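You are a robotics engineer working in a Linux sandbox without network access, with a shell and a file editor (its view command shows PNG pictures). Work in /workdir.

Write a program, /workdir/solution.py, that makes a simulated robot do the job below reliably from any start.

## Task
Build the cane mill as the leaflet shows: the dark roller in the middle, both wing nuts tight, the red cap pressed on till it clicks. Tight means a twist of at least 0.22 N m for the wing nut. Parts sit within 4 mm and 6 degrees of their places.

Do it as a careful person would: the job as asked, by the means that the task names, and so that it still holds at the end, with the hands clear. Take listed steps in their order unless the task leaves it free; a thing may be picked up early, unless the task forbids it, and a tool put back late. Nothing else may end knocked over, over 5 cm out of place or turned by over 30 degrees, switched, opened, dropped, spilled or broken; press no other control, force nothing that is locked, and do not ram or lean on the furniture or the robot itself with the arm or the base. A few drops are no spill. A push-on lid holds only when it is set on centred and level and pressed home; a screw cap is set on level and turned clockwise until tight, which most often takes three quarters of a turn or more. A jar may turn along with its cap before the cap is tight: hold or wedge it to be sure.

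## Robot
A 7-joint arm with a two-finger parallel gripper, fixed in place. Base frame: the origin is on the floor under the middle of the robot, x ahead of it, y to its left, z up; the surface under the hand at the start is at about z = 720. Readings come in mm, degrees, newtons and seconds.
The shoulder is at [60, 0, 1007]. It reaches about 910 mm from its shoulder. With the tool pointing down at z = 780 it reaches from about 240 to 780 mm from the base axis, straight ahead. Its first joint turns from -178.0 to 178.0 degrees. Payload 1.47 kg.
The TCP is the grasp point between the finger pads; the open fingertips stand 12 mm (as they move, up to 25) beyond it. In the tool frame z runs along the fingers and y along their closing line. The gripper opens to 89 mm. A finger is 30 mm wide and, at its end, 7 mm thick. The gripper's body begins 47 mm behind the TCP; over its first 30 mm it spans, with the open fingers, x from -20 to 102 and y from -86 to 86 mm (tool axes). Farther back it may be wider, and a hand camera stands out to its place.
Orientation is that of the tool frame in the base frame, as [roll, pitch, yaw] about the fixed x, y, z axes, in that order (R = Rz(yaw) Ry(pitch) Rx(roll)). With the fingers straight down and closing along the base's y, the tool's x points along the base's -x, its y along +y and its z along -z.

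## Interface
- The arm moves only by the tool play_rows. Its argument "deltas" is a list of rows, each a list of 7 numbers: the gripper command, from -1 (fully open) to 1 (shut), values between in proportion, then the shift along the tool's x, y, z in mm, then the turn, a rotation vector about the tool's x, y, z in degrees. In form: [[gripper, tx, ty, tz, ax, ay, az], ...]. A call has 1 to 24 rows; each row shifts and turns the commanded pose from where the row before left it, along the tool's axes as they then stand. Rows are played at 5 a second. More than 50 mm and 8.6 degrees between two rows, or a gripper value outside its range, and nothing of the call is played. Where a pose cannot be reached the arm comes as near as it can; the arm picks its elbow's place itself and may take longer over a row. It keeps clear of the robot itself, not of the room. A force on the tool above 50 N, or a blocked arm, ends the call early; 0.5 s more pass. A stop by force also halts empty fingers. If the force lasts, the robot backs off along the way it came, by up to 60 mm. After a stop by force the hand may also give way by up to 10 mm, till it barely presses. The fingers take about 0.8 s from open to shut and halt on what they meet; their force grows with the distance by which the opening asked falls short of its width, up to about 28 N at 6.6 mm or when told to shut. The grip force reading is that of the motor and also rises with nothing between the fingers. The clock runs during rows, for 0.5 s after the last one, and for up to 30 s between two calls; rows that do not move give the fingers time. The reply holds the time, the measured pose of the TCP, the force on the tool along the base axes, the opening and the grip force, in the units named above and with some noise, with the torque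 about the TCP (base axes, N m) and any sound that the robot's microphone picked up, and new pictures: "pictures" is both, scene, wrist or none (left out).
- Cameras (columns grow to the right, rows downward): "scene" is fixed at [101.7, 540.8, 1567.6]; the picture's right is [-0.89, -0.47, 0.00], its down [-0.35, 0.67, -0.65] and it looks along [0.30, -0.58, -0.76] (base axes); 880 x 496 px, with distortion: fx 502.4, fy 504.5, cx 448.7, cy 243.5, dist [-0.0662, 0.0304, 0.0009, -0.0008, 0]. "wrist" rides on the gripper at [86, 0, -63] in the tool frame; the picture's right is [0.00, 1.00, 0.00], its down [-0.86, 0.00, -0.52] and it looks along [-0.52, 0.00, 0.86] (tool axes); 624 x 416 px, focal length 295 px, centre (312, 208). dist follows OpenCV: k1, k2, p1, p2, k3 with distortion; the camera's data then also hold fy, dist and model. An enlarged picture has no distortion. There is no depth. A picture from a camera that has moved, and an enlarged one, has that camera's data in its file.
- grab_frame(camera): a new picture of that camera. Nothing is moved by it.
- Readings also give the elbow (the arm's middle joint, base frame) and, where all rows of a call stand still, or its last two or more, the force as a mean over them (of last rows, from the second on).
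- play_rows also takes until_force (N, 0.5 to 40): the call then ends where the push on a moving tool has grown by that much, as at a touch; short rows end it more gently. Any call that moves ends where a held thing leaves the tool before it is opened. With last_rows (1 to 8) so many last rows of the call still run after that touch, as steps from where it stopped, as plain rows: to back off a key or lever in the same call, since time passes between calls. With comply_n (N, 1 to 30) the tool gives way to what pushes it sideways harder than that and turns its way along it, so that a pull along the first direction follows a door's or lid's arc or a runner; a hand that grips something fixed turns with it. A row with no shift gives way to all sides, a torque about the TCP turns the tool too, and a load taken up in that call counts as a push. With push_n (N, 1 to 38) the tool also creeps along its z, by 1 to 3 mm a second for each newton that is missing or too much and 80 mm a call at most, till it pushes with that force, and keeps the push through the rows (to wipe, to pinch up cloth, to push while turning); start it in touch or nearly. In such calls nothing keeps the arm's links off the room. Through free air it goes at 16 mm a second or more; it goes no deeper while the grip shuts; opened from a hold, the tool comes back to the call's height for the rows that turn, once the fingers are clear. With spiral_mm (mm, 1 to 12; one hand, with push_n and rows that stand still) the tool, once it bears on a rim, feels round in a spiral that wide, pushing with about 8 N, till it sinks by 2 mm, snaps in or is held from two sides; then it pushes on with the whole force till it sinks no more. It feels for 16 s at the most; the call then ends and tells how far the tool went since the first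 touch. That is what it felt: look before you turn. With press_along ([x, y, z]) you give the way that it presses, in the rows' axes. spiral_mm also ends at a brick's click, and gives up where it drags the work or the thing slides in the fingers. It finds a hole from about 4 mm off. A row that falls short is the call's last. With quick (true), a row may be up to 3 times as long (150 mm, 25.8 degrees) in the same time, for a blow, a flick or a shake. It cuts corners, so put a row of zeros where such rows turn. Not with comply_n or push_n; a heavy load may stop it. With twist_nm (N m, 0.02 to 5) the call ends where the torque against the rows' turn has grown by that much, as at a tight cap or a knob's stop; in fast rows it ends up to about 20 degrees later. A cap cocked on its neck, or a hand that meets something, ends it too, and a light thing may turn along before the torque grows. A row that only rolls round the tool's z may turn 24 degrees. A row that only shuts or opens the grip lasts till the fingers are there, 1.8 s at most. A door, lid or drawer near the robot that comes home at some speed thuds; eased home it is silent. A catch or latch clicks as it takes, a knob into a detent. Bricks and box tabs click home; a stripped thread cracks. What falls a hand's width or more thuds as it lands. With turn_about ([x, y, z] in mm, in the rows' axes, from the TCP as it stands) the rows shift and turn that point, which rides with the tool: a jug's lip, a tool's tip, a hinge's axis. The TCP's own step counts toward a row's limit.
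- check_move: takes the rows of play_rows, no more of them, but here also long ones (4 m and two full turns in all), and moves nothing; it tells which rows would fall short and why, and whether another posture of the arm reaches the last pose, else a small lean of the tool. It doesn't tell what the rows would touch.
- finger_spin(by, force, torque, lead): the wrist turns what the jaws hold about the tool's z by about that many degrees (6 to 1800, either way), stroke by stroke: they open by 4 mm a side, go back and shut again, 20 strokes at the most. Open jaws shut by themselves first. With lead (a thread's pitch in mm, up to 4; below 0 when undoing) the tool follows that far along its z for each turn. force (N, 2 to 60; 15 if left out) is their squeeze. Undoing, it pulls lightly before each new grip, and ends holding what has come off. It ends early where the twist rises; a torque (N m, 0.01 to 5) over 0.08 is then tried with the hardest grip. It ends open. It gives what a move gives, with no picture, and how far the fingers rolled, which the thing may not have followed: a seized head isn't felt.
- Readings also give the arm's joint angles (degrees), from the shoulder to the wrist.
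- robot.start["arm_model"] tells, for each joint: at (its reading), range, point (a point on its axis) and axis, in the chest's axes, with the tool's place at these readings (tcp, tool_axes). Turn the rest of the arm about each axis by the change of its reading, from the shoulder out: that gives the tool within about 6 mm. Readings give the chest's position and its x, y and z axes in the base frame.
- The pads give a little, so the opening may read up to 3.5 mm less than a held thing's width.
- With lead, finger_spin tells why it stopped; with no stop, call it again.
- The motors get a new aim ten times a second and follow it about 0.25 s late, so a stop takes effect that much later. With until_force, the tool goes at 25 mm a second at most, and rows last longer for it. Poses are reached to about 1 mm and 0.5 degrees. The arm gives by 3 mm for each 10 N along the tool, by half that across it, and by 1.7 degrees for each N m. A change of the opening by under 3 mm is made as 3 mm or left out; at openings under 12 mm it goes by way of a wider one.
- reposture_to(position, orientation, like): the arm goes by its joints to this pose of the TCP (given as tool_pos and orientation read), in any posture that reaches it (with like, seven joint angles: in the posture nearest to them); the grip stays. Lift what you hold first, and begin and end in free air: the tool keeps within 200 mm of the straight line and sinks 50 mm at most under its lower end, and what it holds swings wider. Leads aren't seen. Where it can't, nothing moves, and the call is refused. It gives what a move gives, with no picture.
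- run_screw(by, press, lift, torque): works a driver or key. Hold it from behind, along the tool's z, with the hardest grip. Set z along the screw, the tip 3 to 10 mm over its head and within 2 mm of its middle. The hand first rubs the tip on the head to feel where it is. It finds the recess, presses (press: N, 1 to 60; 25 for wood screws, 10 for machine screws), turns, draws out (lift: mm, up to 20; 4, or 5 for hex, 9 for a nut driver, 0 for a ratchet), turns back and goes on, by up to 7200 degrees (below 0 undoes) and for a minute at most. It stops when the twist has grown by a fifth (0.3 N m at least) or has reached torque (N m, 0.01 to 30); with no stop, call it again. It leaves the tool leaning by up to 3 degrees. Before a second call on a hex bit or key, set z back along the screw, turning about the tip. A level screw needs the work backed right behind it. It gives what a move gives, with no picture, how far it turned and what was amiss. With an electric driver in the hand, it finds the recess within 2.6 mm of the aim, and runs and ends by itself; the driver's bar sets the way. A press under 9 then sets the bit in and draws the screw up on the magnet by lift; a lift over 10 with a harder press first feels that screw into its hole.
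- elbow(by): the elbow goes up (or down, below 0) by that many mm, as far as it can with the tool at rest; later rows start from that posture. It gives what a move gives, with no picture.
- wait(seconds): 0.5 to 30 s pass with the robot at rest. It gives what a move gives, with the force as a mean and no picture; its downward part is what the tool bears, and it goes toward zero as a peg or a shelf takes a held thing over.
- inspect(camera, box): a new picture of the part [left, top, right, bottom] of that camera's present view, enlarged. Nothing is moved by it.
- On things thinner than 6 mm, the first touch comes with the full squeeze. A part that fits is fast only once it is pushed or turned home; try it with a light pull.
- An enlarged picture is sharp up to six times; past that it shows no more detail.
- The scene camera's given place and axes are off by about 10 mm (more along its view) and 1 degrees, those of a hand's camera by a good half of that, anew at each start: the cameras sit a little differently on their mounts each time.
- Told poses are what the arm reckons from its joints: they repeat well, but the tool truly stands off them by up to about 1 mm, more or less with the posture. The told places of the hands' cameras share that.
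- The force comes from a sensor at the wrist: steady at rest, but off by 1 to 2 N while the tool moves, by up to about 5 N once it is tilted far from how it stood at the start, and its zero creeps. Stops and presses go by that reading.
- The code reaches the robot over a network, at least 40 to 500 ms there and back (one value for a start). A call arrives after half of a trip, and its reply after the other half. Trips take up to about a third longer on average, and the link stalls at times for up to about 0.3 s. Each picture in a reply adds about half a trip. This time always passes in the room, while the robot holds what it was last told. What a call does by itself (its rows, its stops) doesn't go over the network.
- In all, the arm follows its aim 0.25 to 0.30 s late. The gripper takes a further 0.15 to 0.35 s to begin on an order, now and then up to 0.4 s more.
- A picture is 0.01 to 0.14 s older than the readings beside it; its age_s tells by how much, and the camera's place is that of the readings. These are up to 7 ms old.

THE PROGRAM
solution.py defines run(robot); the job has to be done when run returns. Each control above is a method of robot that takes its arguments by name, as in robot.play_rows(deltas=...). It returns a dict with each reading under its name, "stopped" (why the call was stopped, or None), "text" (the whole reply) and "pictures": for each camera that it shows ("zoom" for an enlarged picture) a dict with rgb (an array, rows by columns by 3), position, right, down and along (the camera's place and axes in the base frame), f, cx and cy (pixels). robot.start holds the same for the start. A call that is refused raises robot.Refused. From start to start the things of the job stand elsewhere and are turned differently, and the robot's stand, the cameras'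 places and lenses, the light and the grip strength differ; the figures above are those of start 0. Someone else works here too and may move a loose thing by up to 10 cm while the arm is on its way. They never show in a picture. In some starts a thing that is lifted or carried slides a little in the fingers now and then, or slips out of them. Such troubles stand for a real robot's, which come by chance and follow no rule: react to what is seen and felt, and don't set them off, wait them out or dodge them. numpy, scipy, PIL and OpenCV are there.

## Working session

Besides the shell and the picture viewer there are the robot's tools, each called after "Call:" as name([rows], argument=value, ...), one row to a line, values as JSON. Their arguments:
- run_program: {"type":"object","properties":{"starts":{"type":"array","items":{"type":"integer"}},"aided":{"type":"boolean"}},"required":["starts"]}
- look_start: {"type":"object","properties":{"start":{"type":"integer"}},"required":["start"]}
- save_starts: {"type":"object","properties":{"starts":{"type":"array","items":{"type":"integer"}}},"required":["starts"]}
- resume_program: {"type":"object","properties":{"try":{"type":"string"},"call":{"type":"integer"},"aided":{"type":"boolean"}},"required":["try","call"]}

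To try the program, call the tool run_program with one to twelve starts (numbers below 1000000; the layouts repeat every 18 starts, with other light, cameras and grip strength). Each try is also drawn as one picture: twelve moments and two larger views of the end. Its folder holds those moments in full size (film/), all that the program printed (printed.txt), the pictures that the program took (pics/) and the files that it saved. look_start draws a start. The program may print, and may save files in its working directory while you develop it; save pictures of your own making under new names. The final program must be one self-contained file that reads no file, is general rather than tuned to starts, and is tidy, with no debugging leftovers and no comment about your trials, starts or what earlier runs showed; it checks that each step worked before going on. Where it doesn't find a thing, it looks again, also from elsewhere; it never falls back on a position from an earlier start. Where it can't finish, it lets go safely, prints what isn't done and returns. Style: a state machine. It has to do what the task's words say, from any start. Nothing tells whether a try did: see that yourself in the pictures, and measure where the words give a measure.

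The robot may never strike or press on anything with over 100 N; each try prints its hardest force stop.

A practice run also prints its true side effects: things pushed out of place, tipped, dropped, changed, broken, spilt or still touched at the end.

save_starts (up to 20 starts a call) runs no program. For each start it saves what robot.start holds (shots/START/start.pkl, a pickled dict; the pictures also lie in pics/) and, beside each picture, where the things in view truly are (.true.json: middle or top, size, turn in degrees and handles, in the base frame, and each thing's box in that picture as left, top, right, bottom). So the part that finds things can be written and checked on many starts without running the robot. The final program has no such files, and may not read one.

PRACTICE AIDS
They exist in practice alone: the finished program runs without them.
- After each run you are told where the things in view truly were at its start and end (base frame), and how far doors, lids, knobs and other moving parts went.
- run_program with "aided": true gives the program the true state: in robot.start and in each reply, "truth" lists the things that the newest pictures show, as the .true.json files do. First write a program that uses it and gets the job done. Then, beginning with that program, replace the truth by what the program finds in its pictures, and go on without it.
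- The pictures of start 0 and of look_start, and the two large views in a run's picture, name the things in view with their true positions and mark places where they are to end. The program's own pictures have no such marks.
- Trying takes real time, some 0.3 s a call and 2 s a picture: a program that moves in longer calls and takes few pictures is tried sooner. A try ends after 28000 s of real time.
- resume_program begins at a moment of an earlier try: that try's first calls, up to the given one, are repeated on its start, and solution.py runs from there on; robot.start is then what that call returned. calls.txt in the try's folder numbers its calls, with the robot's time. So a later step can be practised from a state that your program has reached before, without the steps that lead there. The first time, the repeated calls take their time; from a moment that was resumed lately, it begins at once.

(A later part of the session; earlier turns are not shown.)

```bash
cd /workdir/dev; ls; wc -l src/*.py; awk 'length>120' src/*.py | head; ls ../runs | tail -20
```

```text
build.py
caltest.py
dbuild.py
drops.pkl
drops_stat.py
drops_where.py
droptest.py
droptest2.py
droptest3.py
droptest4.py
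ed.py
exp
f.sh
findtest.py
he0.pkl
high.pkl
highcases.py
lib.py
m.py
mini.py
mont.py
orth.py
plantest.py
presses.py
searchtest.py
seats.sh
shapefit.py
showv.py
src
stocktest.py
survey
t2_.py
t3_.py
t_.py
tk.py
twists.py
v.sh
views0.pkl
views1.pkl
waytest.py
   271 src/10_geometry.py
   109 src/20_shapes.py
   139 src/25_kinds.py
   210 src/30_vision.py
   375 src/35_finding.py
   210 src/40_arm.py
   389 src/45_planning.py
   649 src/50_job.py
  2352 total
042_start90
042_start91
042_start97
042_start99
043_start100
043_start90
043_start91
043_start99
044_start100
044_start90
044_start91
044_start99
045_start90
046_start110
046_start111
046_start112
046_start113
046_start114
046_start116
047_start110
```

```bash
cd /workdir/dev; cat src/50_job.py | sed -n 1,420p
```

```text
# --------------------------------------------------------------------------------------
# The job
# --------------------------------------------------------------------------------------

NUT_TORQUE = 0.30       # N m; well over the 0.22 that counts as tight
THREAD_PITCH = 1.25
SQUARE_PLAY = 5.0       # degrees by which a gear or the crank can turn on its shaft
GIVE = 0.6              # mm by which the arm yields to a newton along the tool
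PATIENCE = 24           # new attempts at one step before the job is given up
TILES = ((0, 0, 324, 216), (300, 0, 624, 216), (0, 150, 324, 366), (300, 150, 624, 366))
NEAR_TILES = ((0, 50, 324, 266), (300, 50, 624, 266))


class State(enum.Enum):
    SURVEY = enum.auto()        # look over the whole table
    SEARCH = enum.auto()        # look closely round a place where a missing thing may be
    CHOOSE = enum.auto()        # plan the next move of a part
    LOCATE = enum.auto()        # look at it again from over it
    PICK = enum.auto()
    GRAB = enum.auto()          # anyhow, out of a place where no proper hold fits
    SLIDE = enum.auto()         # along the table, out of a tight place
    SET_DOWN = enum.auto()      # on the table, to be taken again in a better way
    SEAT = enum.auto()          # in the mill
    THREAD = enum.auto()        # start a nut on its stud
    TIGHTEN = enum.auto()
    TWIST = enum.auto()         # ease a bush that binds into its seat
    PRESS = enum.auto()
    CHECK = enum.auto()
    RECOVER = enum.auto()
    LAY_DOWN = enum.auto()      # get rid of a part that is badly held
    DONE = enum.auto()


class Job:
    """Builds the mill. Each state is a method that returns the next state or raises Trouble."""

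    def __init__(self, robot):
        self.arm = Arm(robot)
        self.world = World(self.arm.kinematics)
        self.steps, self.built = leaflet_steps(), []
        self.hue = self.mill = None
        self.plan, self.building = None, False
        self.goal = None        # where the plan's part is to end
        self.grasp = None       # the held part's pose in the tool's frame
        self.grip_opening = 0.0
        self.leads, self.searched, self.surveyed, self.sweeps = [], [], False, 0
        self.mistaken = []      # finds that a closer look did not bear out
        self.troubles, self.attempts = [], 0    # in the present step: the states that failed, the plans made
        self.twists = 0

    def run(self, state=State.SURVEY):
        while state is not State.DONE:
            try:
                state = getattr(self, state.name.lower())()
            except (Trouble, ValueError, self.arm.robot.Refused) as trouble:
                print(f"{self.step.name}: {trouble}")
                self.troubles.append(state)
                state = State.RECOVER if len(self.troubles) < PATIENCE + 4 else State.DONE
        left = [step.name for step in self.steps[len(self.built):]]
        print("Not done: " + ", ".join(left) if left else "The mill is built.")

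    @property
    def step(self):
        return self.steps[len(self.built)]

    @property
    def part(self):
        return self.plan and self.plan.thing

    @property
    def held(self):
        """The held part's pose."""
        return self.arm.tool @ self.grasp

    @property
    def holding(self):
        return self.grasp is not None and abs(self.arm.opening - self.grip_opening) < 2.2

    @property
    def overlap(self):
        """How far the held part could slide down before it leaves the fingers."""
        tips = heights((finger_shape(self.plan.hold.grip.width), self.arm.tool))[0]
        return float(np.clip(heights((self.part.kind.shape, self.held))[1] - tips, 13, 32))

    def bodies(self, *left_out):
        return [t.body for t in self.world.without(*left_out)]

    # ---- moving about

    def go(self, goal, **options):
        stopped = self.arm.move(goal, **options)
        if stopped or self.arm.miss(goal)[0] > 6:
            raise Trouble(f"a move did not arrive ({stopped})")

    def go_high(self, goal, joints=None):
        stopped = self.arm.reposture(goal, joints)
        if stopped:
            raise Trouble(f"a move over the table was stopped ({stopped})")

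    def way_up(self, tool, rise, near=None):
        thing = self.part if self.grasp is not None else None
        load = thing and (thing.kind.shape, self.grasp)
        for margin in (1.0, 0.0):
            way = self.world.way_up(tool, rise, self.world.without(thing), load, near, margin)
            if way:
                return way
        raise Trouble("there is no free way for the arm")

    def rise(self, by):
        """Straight up by so much at least, gently at first, and on to a pose over everything."""
        aim = self.arm.aim
        way, clear = self.way_up(aim, by, self.arm.joints), shifted(aim, UP * min(by, 30))
        stopped = self.arm.follow(between(aim, clear, 10) + between(clear, way.corner)
                                  + between(way.corner, way.top))
        if stopped:
            raise Trouble(f"the way up was stopped ({stopped})")

    def get_clear(self):
        """Up over everything, from wherever the tool is. Returns whether it got there."""
        arm, level = self.arm, self.world.ceiling() + 20
        try:
            self.rise(HOVER * (arm.aim[2, 3] < level))
            return True
        except Trouble:
            return not arm.move(shifted(arm.aim, UP * max(0, level - arm.aim[2, 3])), step=10, until_force=10)

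    def come_over(self, tool, height, rise):
        """From over everything to some height over a pose."""
        way, goal = self.way_up(tool, rise), shifted(tool, UP * height)
        self.go_high(way.top, way.joints)
        stopped = self.arm.follow(between(way.top, way.corner) + between(way.corner, goal), rest=2)
        if stopped or self.arm.miss(goal)[0] > 6:
            raise Trouble(f"the way down did not arrive ({stopped})")

    def carry_over(self, height, rise):
        """Take the held part to some height over its goal; low, so that it cannot fall far."""
        arm, end = self.arm, shifted(self.plan.drop, UP * height)
        load = self.part.kind.shape, self.grasp
        path = self.world.low_way(arm.aim, end, self.world.without(self.part), load, self.overlap)
        stopped = path and arm.follow(path, rest=2)
        if stopped and stopped != OUT_OF_REACH:
            raise Trouble(f"the {self.part.kind.name} did not arrive ({stopped})")
        if stopped or not path:
            self.rise(0 if path else HOVER)
            self.come_over(self.plan.drop, height, rise)

    # ---- looking

    def sweep(self):
        """Views of the whole table, from other places each time."""
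        views, aside = [], wrap(9 * self.sweeps, 28)
        stations = [((azimuth + aside, 500, 1150, 33), (None, *TILES)) for azimuth in (-56, -28, 0, 28, 56)]
        stations += [((azimuth + aside, 380, 1100, 8), NEAR_TILES) for azimuth in (48, 16, -16, -48)]
        self.sweeps += 1
        self.arm.set_jaws(FULL_OPENING)
        for station, windows in stations:
            self.go_high(polar_pose(*station, 0, 0))
            views += [self.arm.look(window) for window in windows]
        return views

    def find_mill(self, views):
        """Find the base, and from close views of it, how the camera sits on the hand."""
        arm, self.hue = self.arm, table_hue(views)
        finder = Finder(views, self.hue)
        found = finder.find(MILL, 1, MILL.rests)
        if not found:
            raise Trouble("the mill's base was not found")
        mill = found[0]
        close = best_views(views, BASE, mill.pose, most=3)
        azimuth, radius = polar_of(mill.pose)[:2]
        for z, *attitude in ((260, 0, 0, -125), (200, 0, 0, -40), (260, 15, 12, 40), (200, 0, 0, 110)):
            self.go_high(polar_pose(azimuth, radius - 20, TABLE + 260, *attitude))
            self.go(shifted(arm.aim, UP * (z - 260)), rest=1)
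            close += [arm.look_at(apply(mill.pose, BASE.corners)),
                      arm.look_at(apply(mill.pose, [(SLOT_X, 0, 40), (0, 70, 44), (0, -70, 44)]))]
        self.go(shifted(arm.aim, UP * 60))
        hand_eye, mill.pose, support = calibrate(close, mill.pose)
        if support < 0.55:
            raise Trouble("the mill's base was not seen clearly")
        for view in views:
            view.hand_eye = arm.hand_eye = hand_eye
        self.mill, self.world.table = mill, finder.table
        self.world.things = [mill, find_leaflet([v for v in views if v.f < 1.2 * views[0].f], mill)]

    def forget(self, *things):
        """These things are no longer known; the search for them begins where they were."""
        self.world.things = self.world.without(*things)
        self.leads += [thing.middle for thing in things]

    def moved(self, views, near=None):
        """The loose things (round a point) that the views should show and do not; nudged ones are followed."""
        gone = []
        for thing in self.world.movable():
            if near is None or np.linalg.norm((thing.middle - near)[:2]) < 190:
                others = self.bodies(thing)
                showing = best_views(views, *thing.body, others, most=2, least=0.7)
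                if showing:
                    T, support = fit_pose(showing, *thing.body, (2, 2, 0, 0, 0, 2), others, reach=3)
                    if support < 0.4:
                        gone.append(thing)
                    elif support > 0.7 and np.linalg.norm((T - thing.pose)[:3, 3]) > 2.5 and thing is not self.part:
                        thing.pose = T
        return gone

    def take_stock(self, views, near=None):
        """Find what is missing in new views, and say where to go on."""
        world = self.world
        self.forget(*self.moved(views, near))
        finder = Finder(views, self.hue, world.things, world.table, self.mistaken)
        world.things = finder.known
        for kind in world.missing():
            as_laid_out = near is None and not self.built and kind not in (KINGS, PALES)
            seats = [self.goal] if self.building and kind is self.step.kind else []
            finder.find(kind, kind.count - len(world.all(kind)), kind.rests[:1] if as_laid_out else kind.rests,
                        near, seats, least=0.66 if near is None else 0.58)
        self.leads += [thing.middle for thing in finder.doubtful if not finder.clashes(thing)][:4]
        self.leads += [point for kind in world.missing() for point in finder.blobs(kind, finder.on_table, 2)]
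        self.leads = [p for p in self.leads if all(np.linalg.norm((p - q)[:2]) > 45 for q in self.searched)]
        if world.missing() and self.leads and len(self.searched) < (7 if self.surveyed else 3):
            return State.SEARCH
        if world.missing() and not self.surveyed:
            return State.SURVEY
        self.leads, self.searched, self.surveyed = [], [], False
        return State.CHOOSE

    def refit(self, thing, views):
        """Correct a loose thing's pose from close views, the last of which has to show it."""
        shape, others = thing.kind.shape, self.bodies(thing)
        turns = np.arange(-5, 6) * 110 / shape.radius if thing.kind.period or thing.tilt % 175 > 5 else (0,)
        T = search_pose(views[-1:], shape, thing.settled(), 6, 1.0, turns, others)
        fits = [fit_pose(views, shape, T, (2, 2, 0.2, 0.2, 0.2, 4), others)]
        for lift in (0, 6, 12) if fits[0][1] < 0.8 else ():     # it may be perched on something
            start = shifted(T, unit(views[-1].camera[:3, 3] - thing.middle) * lift)
            perched, support = fit_pose(views, shape, start, (3, 3, 3, 4, 4, 4), others, reach=3)
            fits.append((perched, support - 0.05))
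        T = max(fits, key=lambda fit: fit[1])[0]
        if shape in SHAFTS:
            T = search_pose(views, SHAFTS[shape], T, 1, 0.5, range(-45, 45, 3), others, axis=T[:3, 2])
        if shape is GEAR and thing.tilt < 20:       # its teeth repeat more often than its square does
            T = best_of(views, HUB, T, [T @ pose(yaw=yaw) for yaw in (0, 30, 60)], 0.7, others)[1]
        if shape is STRAINER and (self.troubles or thing.tilt > 20):
            T = Thing(STRAINERS, by_slits(views, T, others)).settled()
        T, support = fit_pose(views[-1:], shape, T, (0.5, 0.5, 0, 0, 0, 0.3), others)
        if support < 0.45:
            self.mistaken.append(thing)
            raise Trouble(f"the {thing.kind.name} is not where it was")
        change, thing.pose = T @ inverse(thing.pose), T
        return change

    def refit_grasp(self):
        """Look how the part lies between the fingers, where it may have slid or swung."""
        shape, grip, others = self.part.kind.shape, self.plan.hold.grip, self.bodies(self.part)
        views = [self.arm.look_at(apply(self.held, shape.corners), 12)]
        tool = views[0].tool
        T, across = tool @ self.grasp, tool[:3, 1]
        aside, at = unit(np.cross(across, -UP)), apply(T, grip.at)
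        down, swings = np.cross(aside, across), np.arange(-4, 5) * min(5, 120 / shape.radius)
        if shape is STRAINER:       # seen edge on or face on, it tells little of a swing
            swings = (0,)
        slips = np.array(list(itertools.product(np.arange(-1, self.overlap), swings)))
        poses = [shifted(turned(T, across * angle, at), down * d) for d, angle in slips]
        T = best_of(views, shape, T, poses, 1.0, others, np.sqrt(np.abs(slips)) @ (0.02, 0.03))[1]
        T, support = fit_pose(views, shape, T, (0.3, 1, 0.3, 0.3, 0.5, 3 if grip.round else 0.5), others,
                              axes=np.c_[aside, across, down], about=at)
        if support < 0.4:
            raise Trouble(f"the {self.part.kind.name} was not seen in the hand")
        if grip is STRAINER_EDGES:
            T = fit_pose(views, GRILLE, T, (1.5, 1, 1.5, 0.3, 4, 0.5), others, 0.8, np.c_[aside, across, down], at)[0]
        self.grasp = inverse(tool) @ T
        self.grasp[1, 3] -= apply(self.grasp, grip.at)[1]       # the pads centre it
        self.part.pose = self.held

    def on_shaft(self):
        """Look at the roller under the held part. Returns the part's place on the roller as that stands."""
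        goal = self.goal
        roller = min((t for t in self.built if t.kind in (KINGS, PALES)),
                     key=lambda t: np.linalg.norm(t.pose[:2, 3] - goal[:2, 3]))
        shape, upright = roller.kind.shape, pose((*goal[:2, 3], roller.pose[2, 3]), goal[:3, :3])
        top, others = SHAFTS[shape], self.bodies(roller)
        views = [self.arm.look_at(apply(upright, shape.solids[3].corners), 12)]
        T = search_pose(views, top, upright, 3.5, 0.5, np.arange(-45, 45, 3), others)
        T, support = fit_pose(views, top, T, (1.5, 1.5, 0.3, 0, 0, 5), others, reach=0.7)
        if support < 0.3:
            raise Trouble(f"the {roller.kind.name}'s shaft was not seen")
        spin = wrap(heading(T[:3, 0]) - heading(goal[:3, 0]), 90) * bool(self.part.kind.period)
        return pose((*T[:2, 3], goal[2, 3]), turn(UP * spin) @ goal[:3, :3])

    # ---- handling the held part

    def height(self):
        """How far the held part is over its goal."""
        return self.held[2, 3] - self.goal[2, 3]

    def carry_to(self, T, height, **options):
        self.go(shifted(T, UP * height) @ inverse(self.grasp), **options)

    def lower(self, place, entries, force, down_to=0.0):
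        """Move the held part down over a place, slowly where it may meet something, till it is resisted."""
        levels, end = [self.height()], down_to or -GIVE * force - 1
        while levels[-1] > end:
            near = levels[-1] < 6 or any(-2.5 < levels[-1] - entry < 6 for entry in entries)
            levels.append(max(levels[-1] - (np.clip(force / 3, 1, 2) if near else 5), end))
        path = [shifted(place, UP * z) @ inverse(self.grasp) for z in levels[1:]]
        self.arm.follow(path, rest=2, until_force=force)
        if not self.holding:
            raise Trouble(f"the {self.part.kind.name} left the hand")

    def insert(self, place, entries, down_to, enough):
        """Bring the held part down to some height over a place, feeling for the way where it catches."""
        arm = self.arm
        for attempt in range(len(entries) + 3):
            self.lower(place, entries, 6, down_to)
            stuck = self.height()
            if stuck > max(enough, down_to + 2.5):
                self.lower(place, entries, 9, down_to)
            if self.height() < enough or attempt and self.height() < min(entries[-1] - 6, 12):
                return      # past all rims, it is more likely to have slid in the fingers than to be caught
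            down = (arm.aim[:3, :3].T @ -UP).tolist()
            if self.height() > stuck - 2.5 and self.part.kind in (GEARS, CRANKS) and attempt:
                arm.follow([turned(arm.aim, UP * a, place[:3, 3]) for a in (2, 4, 6, 4, 2, 0, -2, -4, -6, -4, -2, 0)],
                           push_n=6, press_along=down)
            if self.height() > stuck - 2.5:
                arm.follow([], rest=5, push_n=9, spiral_mm=2.5, press_along=down)
                aside = (self.held[:3, 3] - place[:3, 3]) * (1, 1, 0)
                if np.linalg.norm(aside) > 5:
                    break
                if self.height() < stuck - 2:
                    place = shifted(place, aside)
        if self.height() > enough:
            raise Trouble(f"the {self.part.kind.name} did not go in")

    def tap_in(self):
        """Tap across the slot till the held part enters it, and return that place; dragged, it would swing."""
        entry = self.step.entries[0]
        for across, along in sorted(itertools.product(range(-4, 5), (0, 1, -1)),
                                    key=lambda tap: abs(tap[0]) + 3.5 * abs(tap[1])):
            place = self.goal @ pose((along, across, 0))
            self.carry_to(place, entry + 2.5, step=4, rest=1)
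            self.lower(place, (entry,), 3, entry - 7)
            if self.height() < entry - 5:
                return place
        raise Trouble(f"the {self.part.kind.name} did not find its slot")

    def let_go(self):
        self.part.pose, self.grasp = self.held, None
        self.arm.set_jaws(max(self.plan.hold.grip.width, self.arm.opening) + 7)

    def screw(self, degrees, lead=THREAD_PITCH, pace=12.0, **options):
        """Turn the tool clockwise about the stud, sinking by lead for each full turn."""
        angles = np.linspace(0, degrees, int(np.ceil(abs(degrees) / pace)) + 1)[1:]
        return self.arm.follow([shifted(turned(self.arm.aim, -UP * a, self.goal[:3, 3]), -UP * lead * a / 360)
                                for a in angles], **options)

    # ---- states

    def survey(self):
        views = self.sweep()
        if self.mill is None:
            self.find_mill(views)
        self.leads, self.surveyed = [], True
        return self.take_stock(views)

    def search(self):
        point = np.r_[self.leads.pop(0)[:2], TABLE + 20]
        self.searched.append(point)
        ring, views = point + np.c_[circle(SEARCH_RADIUS, sides=8), np.zeros(8)], []
        self.arm.set_jaws(FULL_OPENING)
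        for out, left in ((10, -26), (-22, 0), (10, 26)):
            self.go_high(self.world.vantage(point, out + 8 * (len(self.troubles) % 3 - 1), left))
            views += [self.arm.look(), self.arm.look_at(ring, 0)]
        return self.take_stock(views, point)

    def choose(self):
        if len(self.built) == len(self.steps) or self.attempts > PATIENCE:
            return State.DONE
        self.plan, self.attempts, self.twists = None, self.attempts + 1, 0
        if not self.world.loose(self.step.kind):
            raise Trouble(f"no {self.step.kind.name} was found")
        self.plan, self.building = self.world.plan_for(self.step, self.mill.pose @ self.step.place)
        self.goal = shifted(self.plan.drop @ inverse(self.plan.hold.tool), -UP * self.step.release * self.building)
        return State.LOCATE

    def locate(self):
        arm, world, plan, part = self.arm, self.world, self.plan, self.part
        corners, middle = apply(part.pose, part.kind.shape.corners), part.middle
        if arm.jaws < FULL_OPENING:
            arm.set_jaws(FULL_OPENING)
        self.go_high(world.vantage(middle, -12, 14 * (-1) ** self.attempts))
        views = [arm.look(), arm.look_at(corners, 20)]
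        self.forget(*self.moved(views, middle))
        if self.leads:
            return State.SEARCH
        self.come_over(plan.pick, HOVER, HOVER)
        change = self.refit(part, [views[1], arm.look_at(corners)])
        plan.pick = change @ plan.pick
        swing = np.linalg.norm(turn_of(change[:3, :3]))
        if np.linalg.norm(part.middle - middle) + swing / 2 > 3:
            source = plan.pick @ inverse(plan.hold.tool)
            pick = world.best_pose(part.kind, plan.hold, source[None], world.without(part), (8, 4), HOVER)
            if not pick or swing > 90 or plan.hold.rough or not plan.hold.grip.lifts:
                self.rise(0)
                return State.CHOOSE
            plan.opening = pick[2]
        return State.GRAB if plan.hold.rough else State.PICK

    def pick(self):
        arm, plan, grip = self.arm, self.plan, self.plan.hold.grip
        self.world.failed_holds.append(plan.hold)
        arm.set_jaws(plan.opening)
        self.go(shifted(plan.pick, UP * HOVER))
        if arm.move(plan.pick, step=8, rest=1, until_force=8) and arm.miss(plan.pick)[0] > 2.5:
            raise Trouble(f"the fingers met something on their way to the {self.part.kind.name}")
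        if heights(self.part.body)[1] < TABLE + 6:      # so flat that the fingertips have to brush the table
            arm.move(shifted(plan.pick, -UP * 4), step=2)
        arm.set_jaws(0)
        at = apply(inverse(arm.tool) @ plan.pick @ inverse(plan.hold.tool), grip.at) * (1, 0, 1)
        if grip.width and not -min(5, grip.width / 2) < arm.opening - grip.width < 2:
            arm.set_jaws(plan.opening)
            raise Trouble(f"the {self.part.kind.name} is not between the fingers")
        R = plan.hold.tool[:3, :3].T
```

```bash
cd /workdir/dev; sed -n 420,649p src/50_job.py
```

```text
        R = plan.hold.tool[:3, :3].T
        self.grasp, self.grip_opening = pose(at - R @ grip.at, R), arm.opening
        self.world.failed_holds.pop()
        if self.building and self.part.kind is NUTS and np.linalg.norm((self.held - self.goal)[:2, 3]) < 4:
            return State.TIGHTEN        # it is on its stud already
        return State.SEAT if self.building else State.SET_DOWN if grip.lifts else State.SLIDE

    def grab(self):
        arm, plan = self.arm, self.plan
        self.world.failed_holds.append(plan.hold)
        arm.set_jaws(plan.opening)
        self.go(shifted(plan.pick, UP * HOVER))
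        arm.move(plan.pick, step=5, rest=1, until_force=6)
        arm.set_jaws(0)
        self.grasp, self.grip_opening = inverse(arm.tool) @ self.part.pose, arm.opening
        if arm.opening < 2 or arm.move(shifted(arm.aim, UP * 24), step=4, until_force=10):
            self.let_go()
            raise Trouble(f"the {self.part.kind.name} did not come out")
        self.rise(HOVER)
        return State.LAY_DOWN

    def slide(self):
        self.go(shifted(self.arm.aim, (self.plan.drop - self.arm.aim)[:3, 3] * (1, 1, 0)), step=5, until_force=10)
        self.let_go()
        self.part.pose = self.part.settled()
        self.rise(HOVER)
        return State.CHOOSE

    def set_down(self):
        self.carry_over(self.overlap + 7, HOVER)
        self.refit_grasp()
        self.carry_to(self.goal, 8)
        self.lower(self.goal, (), 3)
        self.let_go()
        if not self.get_clear():
            raise Trouble("the way up was stopped")
        if self.part.kind is STRAINERS:
            self.part.pose = pose((*self.part.pose[:2, 3], self.goal[2, 3]), self.goal[:3, :3])
            return State.CHOOSE
        if self.part.tilt < 5:
            self.part.pose = resting(self.part.kind.shape, self.goal[:3, :3], *self.part.middle[:2])
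            return State.CHOOSE
        self.forget(self.part)          # it may have rolled or tipped
        return State.SEARCH

    def seat(self):
        step = self.step
        hover = step.entries[0] - step.release + self.overlap + 7
        self.carry_over(hover, hover)
        self.refit_grasp()
        if step.kind is NUTS:
            return State.THREAD
        first = self.on_shaft() if step.caught else self.goal
        self.carry_to(first, step.entries[0] + 7)
        if step.caught:
            self.insert(first, step.entries, step.caught, step.caught + 3)
            spin = wrap(heading(self.goal[:3, 0]) - heading(first[:3, 0]))
            if abs(spin) > 2:       # the shaft turns along, but lags by its play
                self.carry_to(self.goal @ pose(yaw=np.copysign(SQUARE_PLAY, spin)), step.caught, step=1, rest=1)
            self.carry_to(self.goal, step.caught, step=1, rest=1)
        place = self.tap_in() if self.plan.hold.grip is STRAINER_EDGES else self.goal
        self.arm.clicked = False
        self.insert(place, step.entries, step.release, step.pressed or 3)
        binds = step.kind is BUSHES and self.height() > step.release + 1
        self.let_go()
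        return State.TWIST if binds else State.PRESS if step.pressed else State.CHECK

    def thread(self):
        arm, entry = self.arm, self.step.entries[0]
        self.screw(-155 - arm.joints[6], lead=0)
        self.goal = pose(self.goal[:3, 3], yaw=heading(self.held[:3, 0]))
        self.carry_to(self.goal, entry + 7)
        self.lower(self.goal, (entry - 2,), 4)
        if not entry - 6 < self.height() < entry + 3:
            raise Trouble("the wing nut did not meet its stud")
        arm.move(shifted(arm.aim, -UP * 2), rest=2)
        if self.screw(270, pace=8, twist_nm=0.12, rest=2):
            self.screw(-155 - arm.joints[6])
            raise Trouble("the wing nut jammed on its stud")
        level = arm.tool[2, 3]
        easy = shifted(arm.aim, UP * (level - arm.aim[2, 3]))
        arm.move(shifted(easy, UP * 3.5), step=1.5, rest=3)
        if arm.tool[2, 3] > level + 1.8:
            raise Trouble("the wing nut did not take the thread")
        arm.move(easy, step=1.5)
        return State.TIGHTEN

    def tighten(self):
        """Half turns of the wrist till the nut bears, then small ones till it is tight."""
        arm, idle = self.arm, 0.0
        for _ in range(24):
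            if arm.joints[6] > 25:
                arm.set_jaws(54)
                self.screw(-180, lead=0, rest=2)
                idle = arm.twist
                arm.set_jaws(0)
            if not self.holding:
                raise Trouble("the wings are not between the fingers")
            bears = self.screw(115 - arm.joints[6], twist_nm=0.1, rest=2)
            for _ in range(14 if bears else 0):
                self.screw(1.5, rest=3)
                if arm.twist - idle > NUT_TORQUE:
                    if self.height() > 5.5:
                        raise Trouble("the wing nut jammed on its stud")
                    self.goal = pose(self.goal[:3, 3], yaw=heading(self.held[:3, 0]))
                    self.let_go()
                    return State.CHECK
        raise Trouble("the wing nut does not get tight")

    def twist(self):
        """Take the bush by the top of its flange, and turn it under a light push till it slips home."""
        arm, bush, axis = self.arm, self.part, self.goal[:3, 3]
        width, others = BUSHES.grips[0].width, self.world.without(bush)
        self.twists += 1

        def over(place, angle=0.0):
            return pose((*axis[:2], place[2, 3] + 16 + fingertip(width)), turn(UP * angle) @ self.plan.drop[:3, :3])

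        def has_room(angle):
            tool = over(self.goal, angle)
            return self.world.crowding(tool, (width, width + 7), (BUSH, self.goal), others) is not None

        self.go(shifted(over(bush.pose), UP * 11), step=15)
        arm.set_jaws(width + 7)
        arm.move(over(bush.pose), step=3, rest=1, until_force=4)
        arm.set_jaws(0)
        self.grasp, self.grip_opening = inverse(arm.tool) @ bush.pose, arm.opening
        sides = [itertools.takewhile(has_room, angles) for angles in (range(-3, -40, -3), range(6, 40, 3))]
        home = min(2.5, self.height() - 1)
        for last, angle in itertools.pairwise(itertools.chain((0, 0, 3), *sides)):
            level, turning = self.height(), turned(arm.aim, UP * (angle - last), arm.aim[:3, 3])
            if (level < home or arm.opening < width - 5
                    or arm.follow(between(arm.aim, turning, turn_step=3), rest=2, push_n=5)):
                break
            if self.height() < level - 1:
                arm.follow([], rest=6, push_n=5)
        self.let_go()
        return State.PRESS

    def press(self):
        """Press the part home with the fingertips, which also tells how deep it sits."""
        arm, kind = self.arm, self.part.kind
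        opening = 0.0 if kind in (STRAINERS, KINGS, PALES, CAPS) else 18.0      # astride a shaft or a stud
        top = kind.shape.corners[np.hypot(*kind.shape.corners[:, :2].T) < 25, 2].max()
        home = pose(self.goal[:3, 3] + UP * (top + fingertip(opening)), arm.aim[:3, :3])
        self.go(shifted(home, UP * (max(self.part.pose[2, 3] - self.goal[2, 3], 0) + 6)), step=15)
        arm.set_jaws(opening)
        arm.move(shifted(home, -UP * 3), step=2, rest=2, until_force=3)

        def is_home():
            return arm.clicked if kind is CAPS else arm.tool[2, 3] - home[2, 3] < 1.2

        if kind is BUSHES and not is_home() and self.twists < 3:
            self.part.pose = shifted(self.goal, UP * (arm.tool[2, 3] - home[2, 3]))
            return State.TWIST
        for force in (12, 19, 25, 31, 35, 38, 38) if self.step.pressed else (15,):
            if not is_home():
                arm.follow([], rest=10, push_n=force, comply_n=2)
        for _ in range(5 if self.step.pressed else 0):      # on up to the arm's own limit
            if is_home() or arm.move(shifted(arm.aim, -UP * 2), step=1, rest=5):
                break
        pressed = arm.clicked if kind is CAPS else arm.tool[2, 3] - home[2, 3] < 2.8
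        arm.move(shifted(arm.aim, UP * (25 + GIVE * abs(arm.force[2]))), step=5, rest=2)
        if not pressed:
            raise Trouble(f"the {kind.name} could not be pressed home")
        return State.CHECK

    def check(self):
        """See that the part has stayed in its place."""
        arm, part, place = self.arm, self.part, self.goal
        shape, others, part.pose = part.kind.shape, self.bodies(part), place
        self.rise(self.step.entries[0] + 15)
        if angle_between(arm.aim[:3, 2], -UP) > 25:     # the camera would look past the part
            self.go_high(self.world.vantage(part.middle, -12, 14))
        corners, levels = apply(place, shape.corners), np.arange(-12, 25)
        views = [arm.look_at(corners, 20)]
        arm.move(arm.aim @ pose(Y * np.copysign(60, (SHOULDER - arm.aim[:3, 3]) @ arm.aim[:3, 1])), rest=2)
        views.append(arm.look_at(corners, 20))
        T = best_of(views, shape, place, [shifted(place, UP * z) for z in levels], 1.5, others,
                    0.02 * np.sqrt(np.abs(levels)))[1]
        T, support = fit_pose(views, shape, T, (1, 1, 1, 1.5, 1.5, 3), others, reach=3, about=T[:3, 3])
        off = T[:3, 3] - place[:3, 3]
        if support < 0.45 or np.hypot(*off[:2]) > 4 or not -7 < off[2] < 4:
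            raise Trouble(f"the {part.kind.name} is not in its place")
        part.built_in = True
        self.built.append(part)
        self.plan, self.building, self.troubles, self.attempts = None, False, [], 0
        self.world.failed_holds, self.mistaken = [], []
        return State.CHOOSE

    def recover(self):
        """Go on with a part that is still well held, or else free the hand and look for the part."""
        arm, failed, patient = self.arm, self.troubles[-1], len(self.troubles) < PATIENCE
        if self.grasp is not None:
            arm.follow([], rest=4)      # fingers that have lost their part take a moment to shut
            if self.holding and failed in (State.SEAT, State.THREAD) and self.troubles.count(failed) % 3 and patient:
                return State.SEAT
            guided = (self.building and np.linalg.norm((self.held - self.goal)[:2, 3]) < 4
                      and self.height() < self.step.entries[0] - 1)
            borne = failed in (State.TIGHTEN, State.TWIST) or not self.holding and (
                guided or heights((self.part.kind.shape, self.held))[0] < TABLE + 12)
            if arm.opening > 2 and not borne and failed is not State.LAY_DOWN:
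                return State.LAY_DOWN
            self.let_go()
            if guided and failed is State.SEAT and patient:
                return State.PRESS
        if failed is State.CHOOSE:
            self.forget(*self.world.loose(self.step.kind))
        elif self.plan and self.part in self.world.things:
            self.forget(self.part)
        self.plan = None
        self.get_clear()
        if not patient or self.troubles.count(State.CHOOSE) > 3:
            return State.DONE
        return State.SEARCH if self.leads else State.SURVEY

    def lay_down(self):
        arm, spots = self.arm, self.world.free_spots(self.part)
        if spots and self.get_clear():
            arm.reposture(polar_pose(*polar_of(pose(spots[0]))[:2], *polar_of(arm.aim)[2:]))
        arm.move(shifted(arm.aim, UP * (TABLE - arm.aim[2, 3])), step=5, until_force=4)
        self.let_go()
        self.forget(self.part)
        self.plan = None
        self.get_clear()
        return State.SEARCH if len(self.troubles) < PATIENCE else State.DONE


def run(robot):
    Job(robot).run()
```

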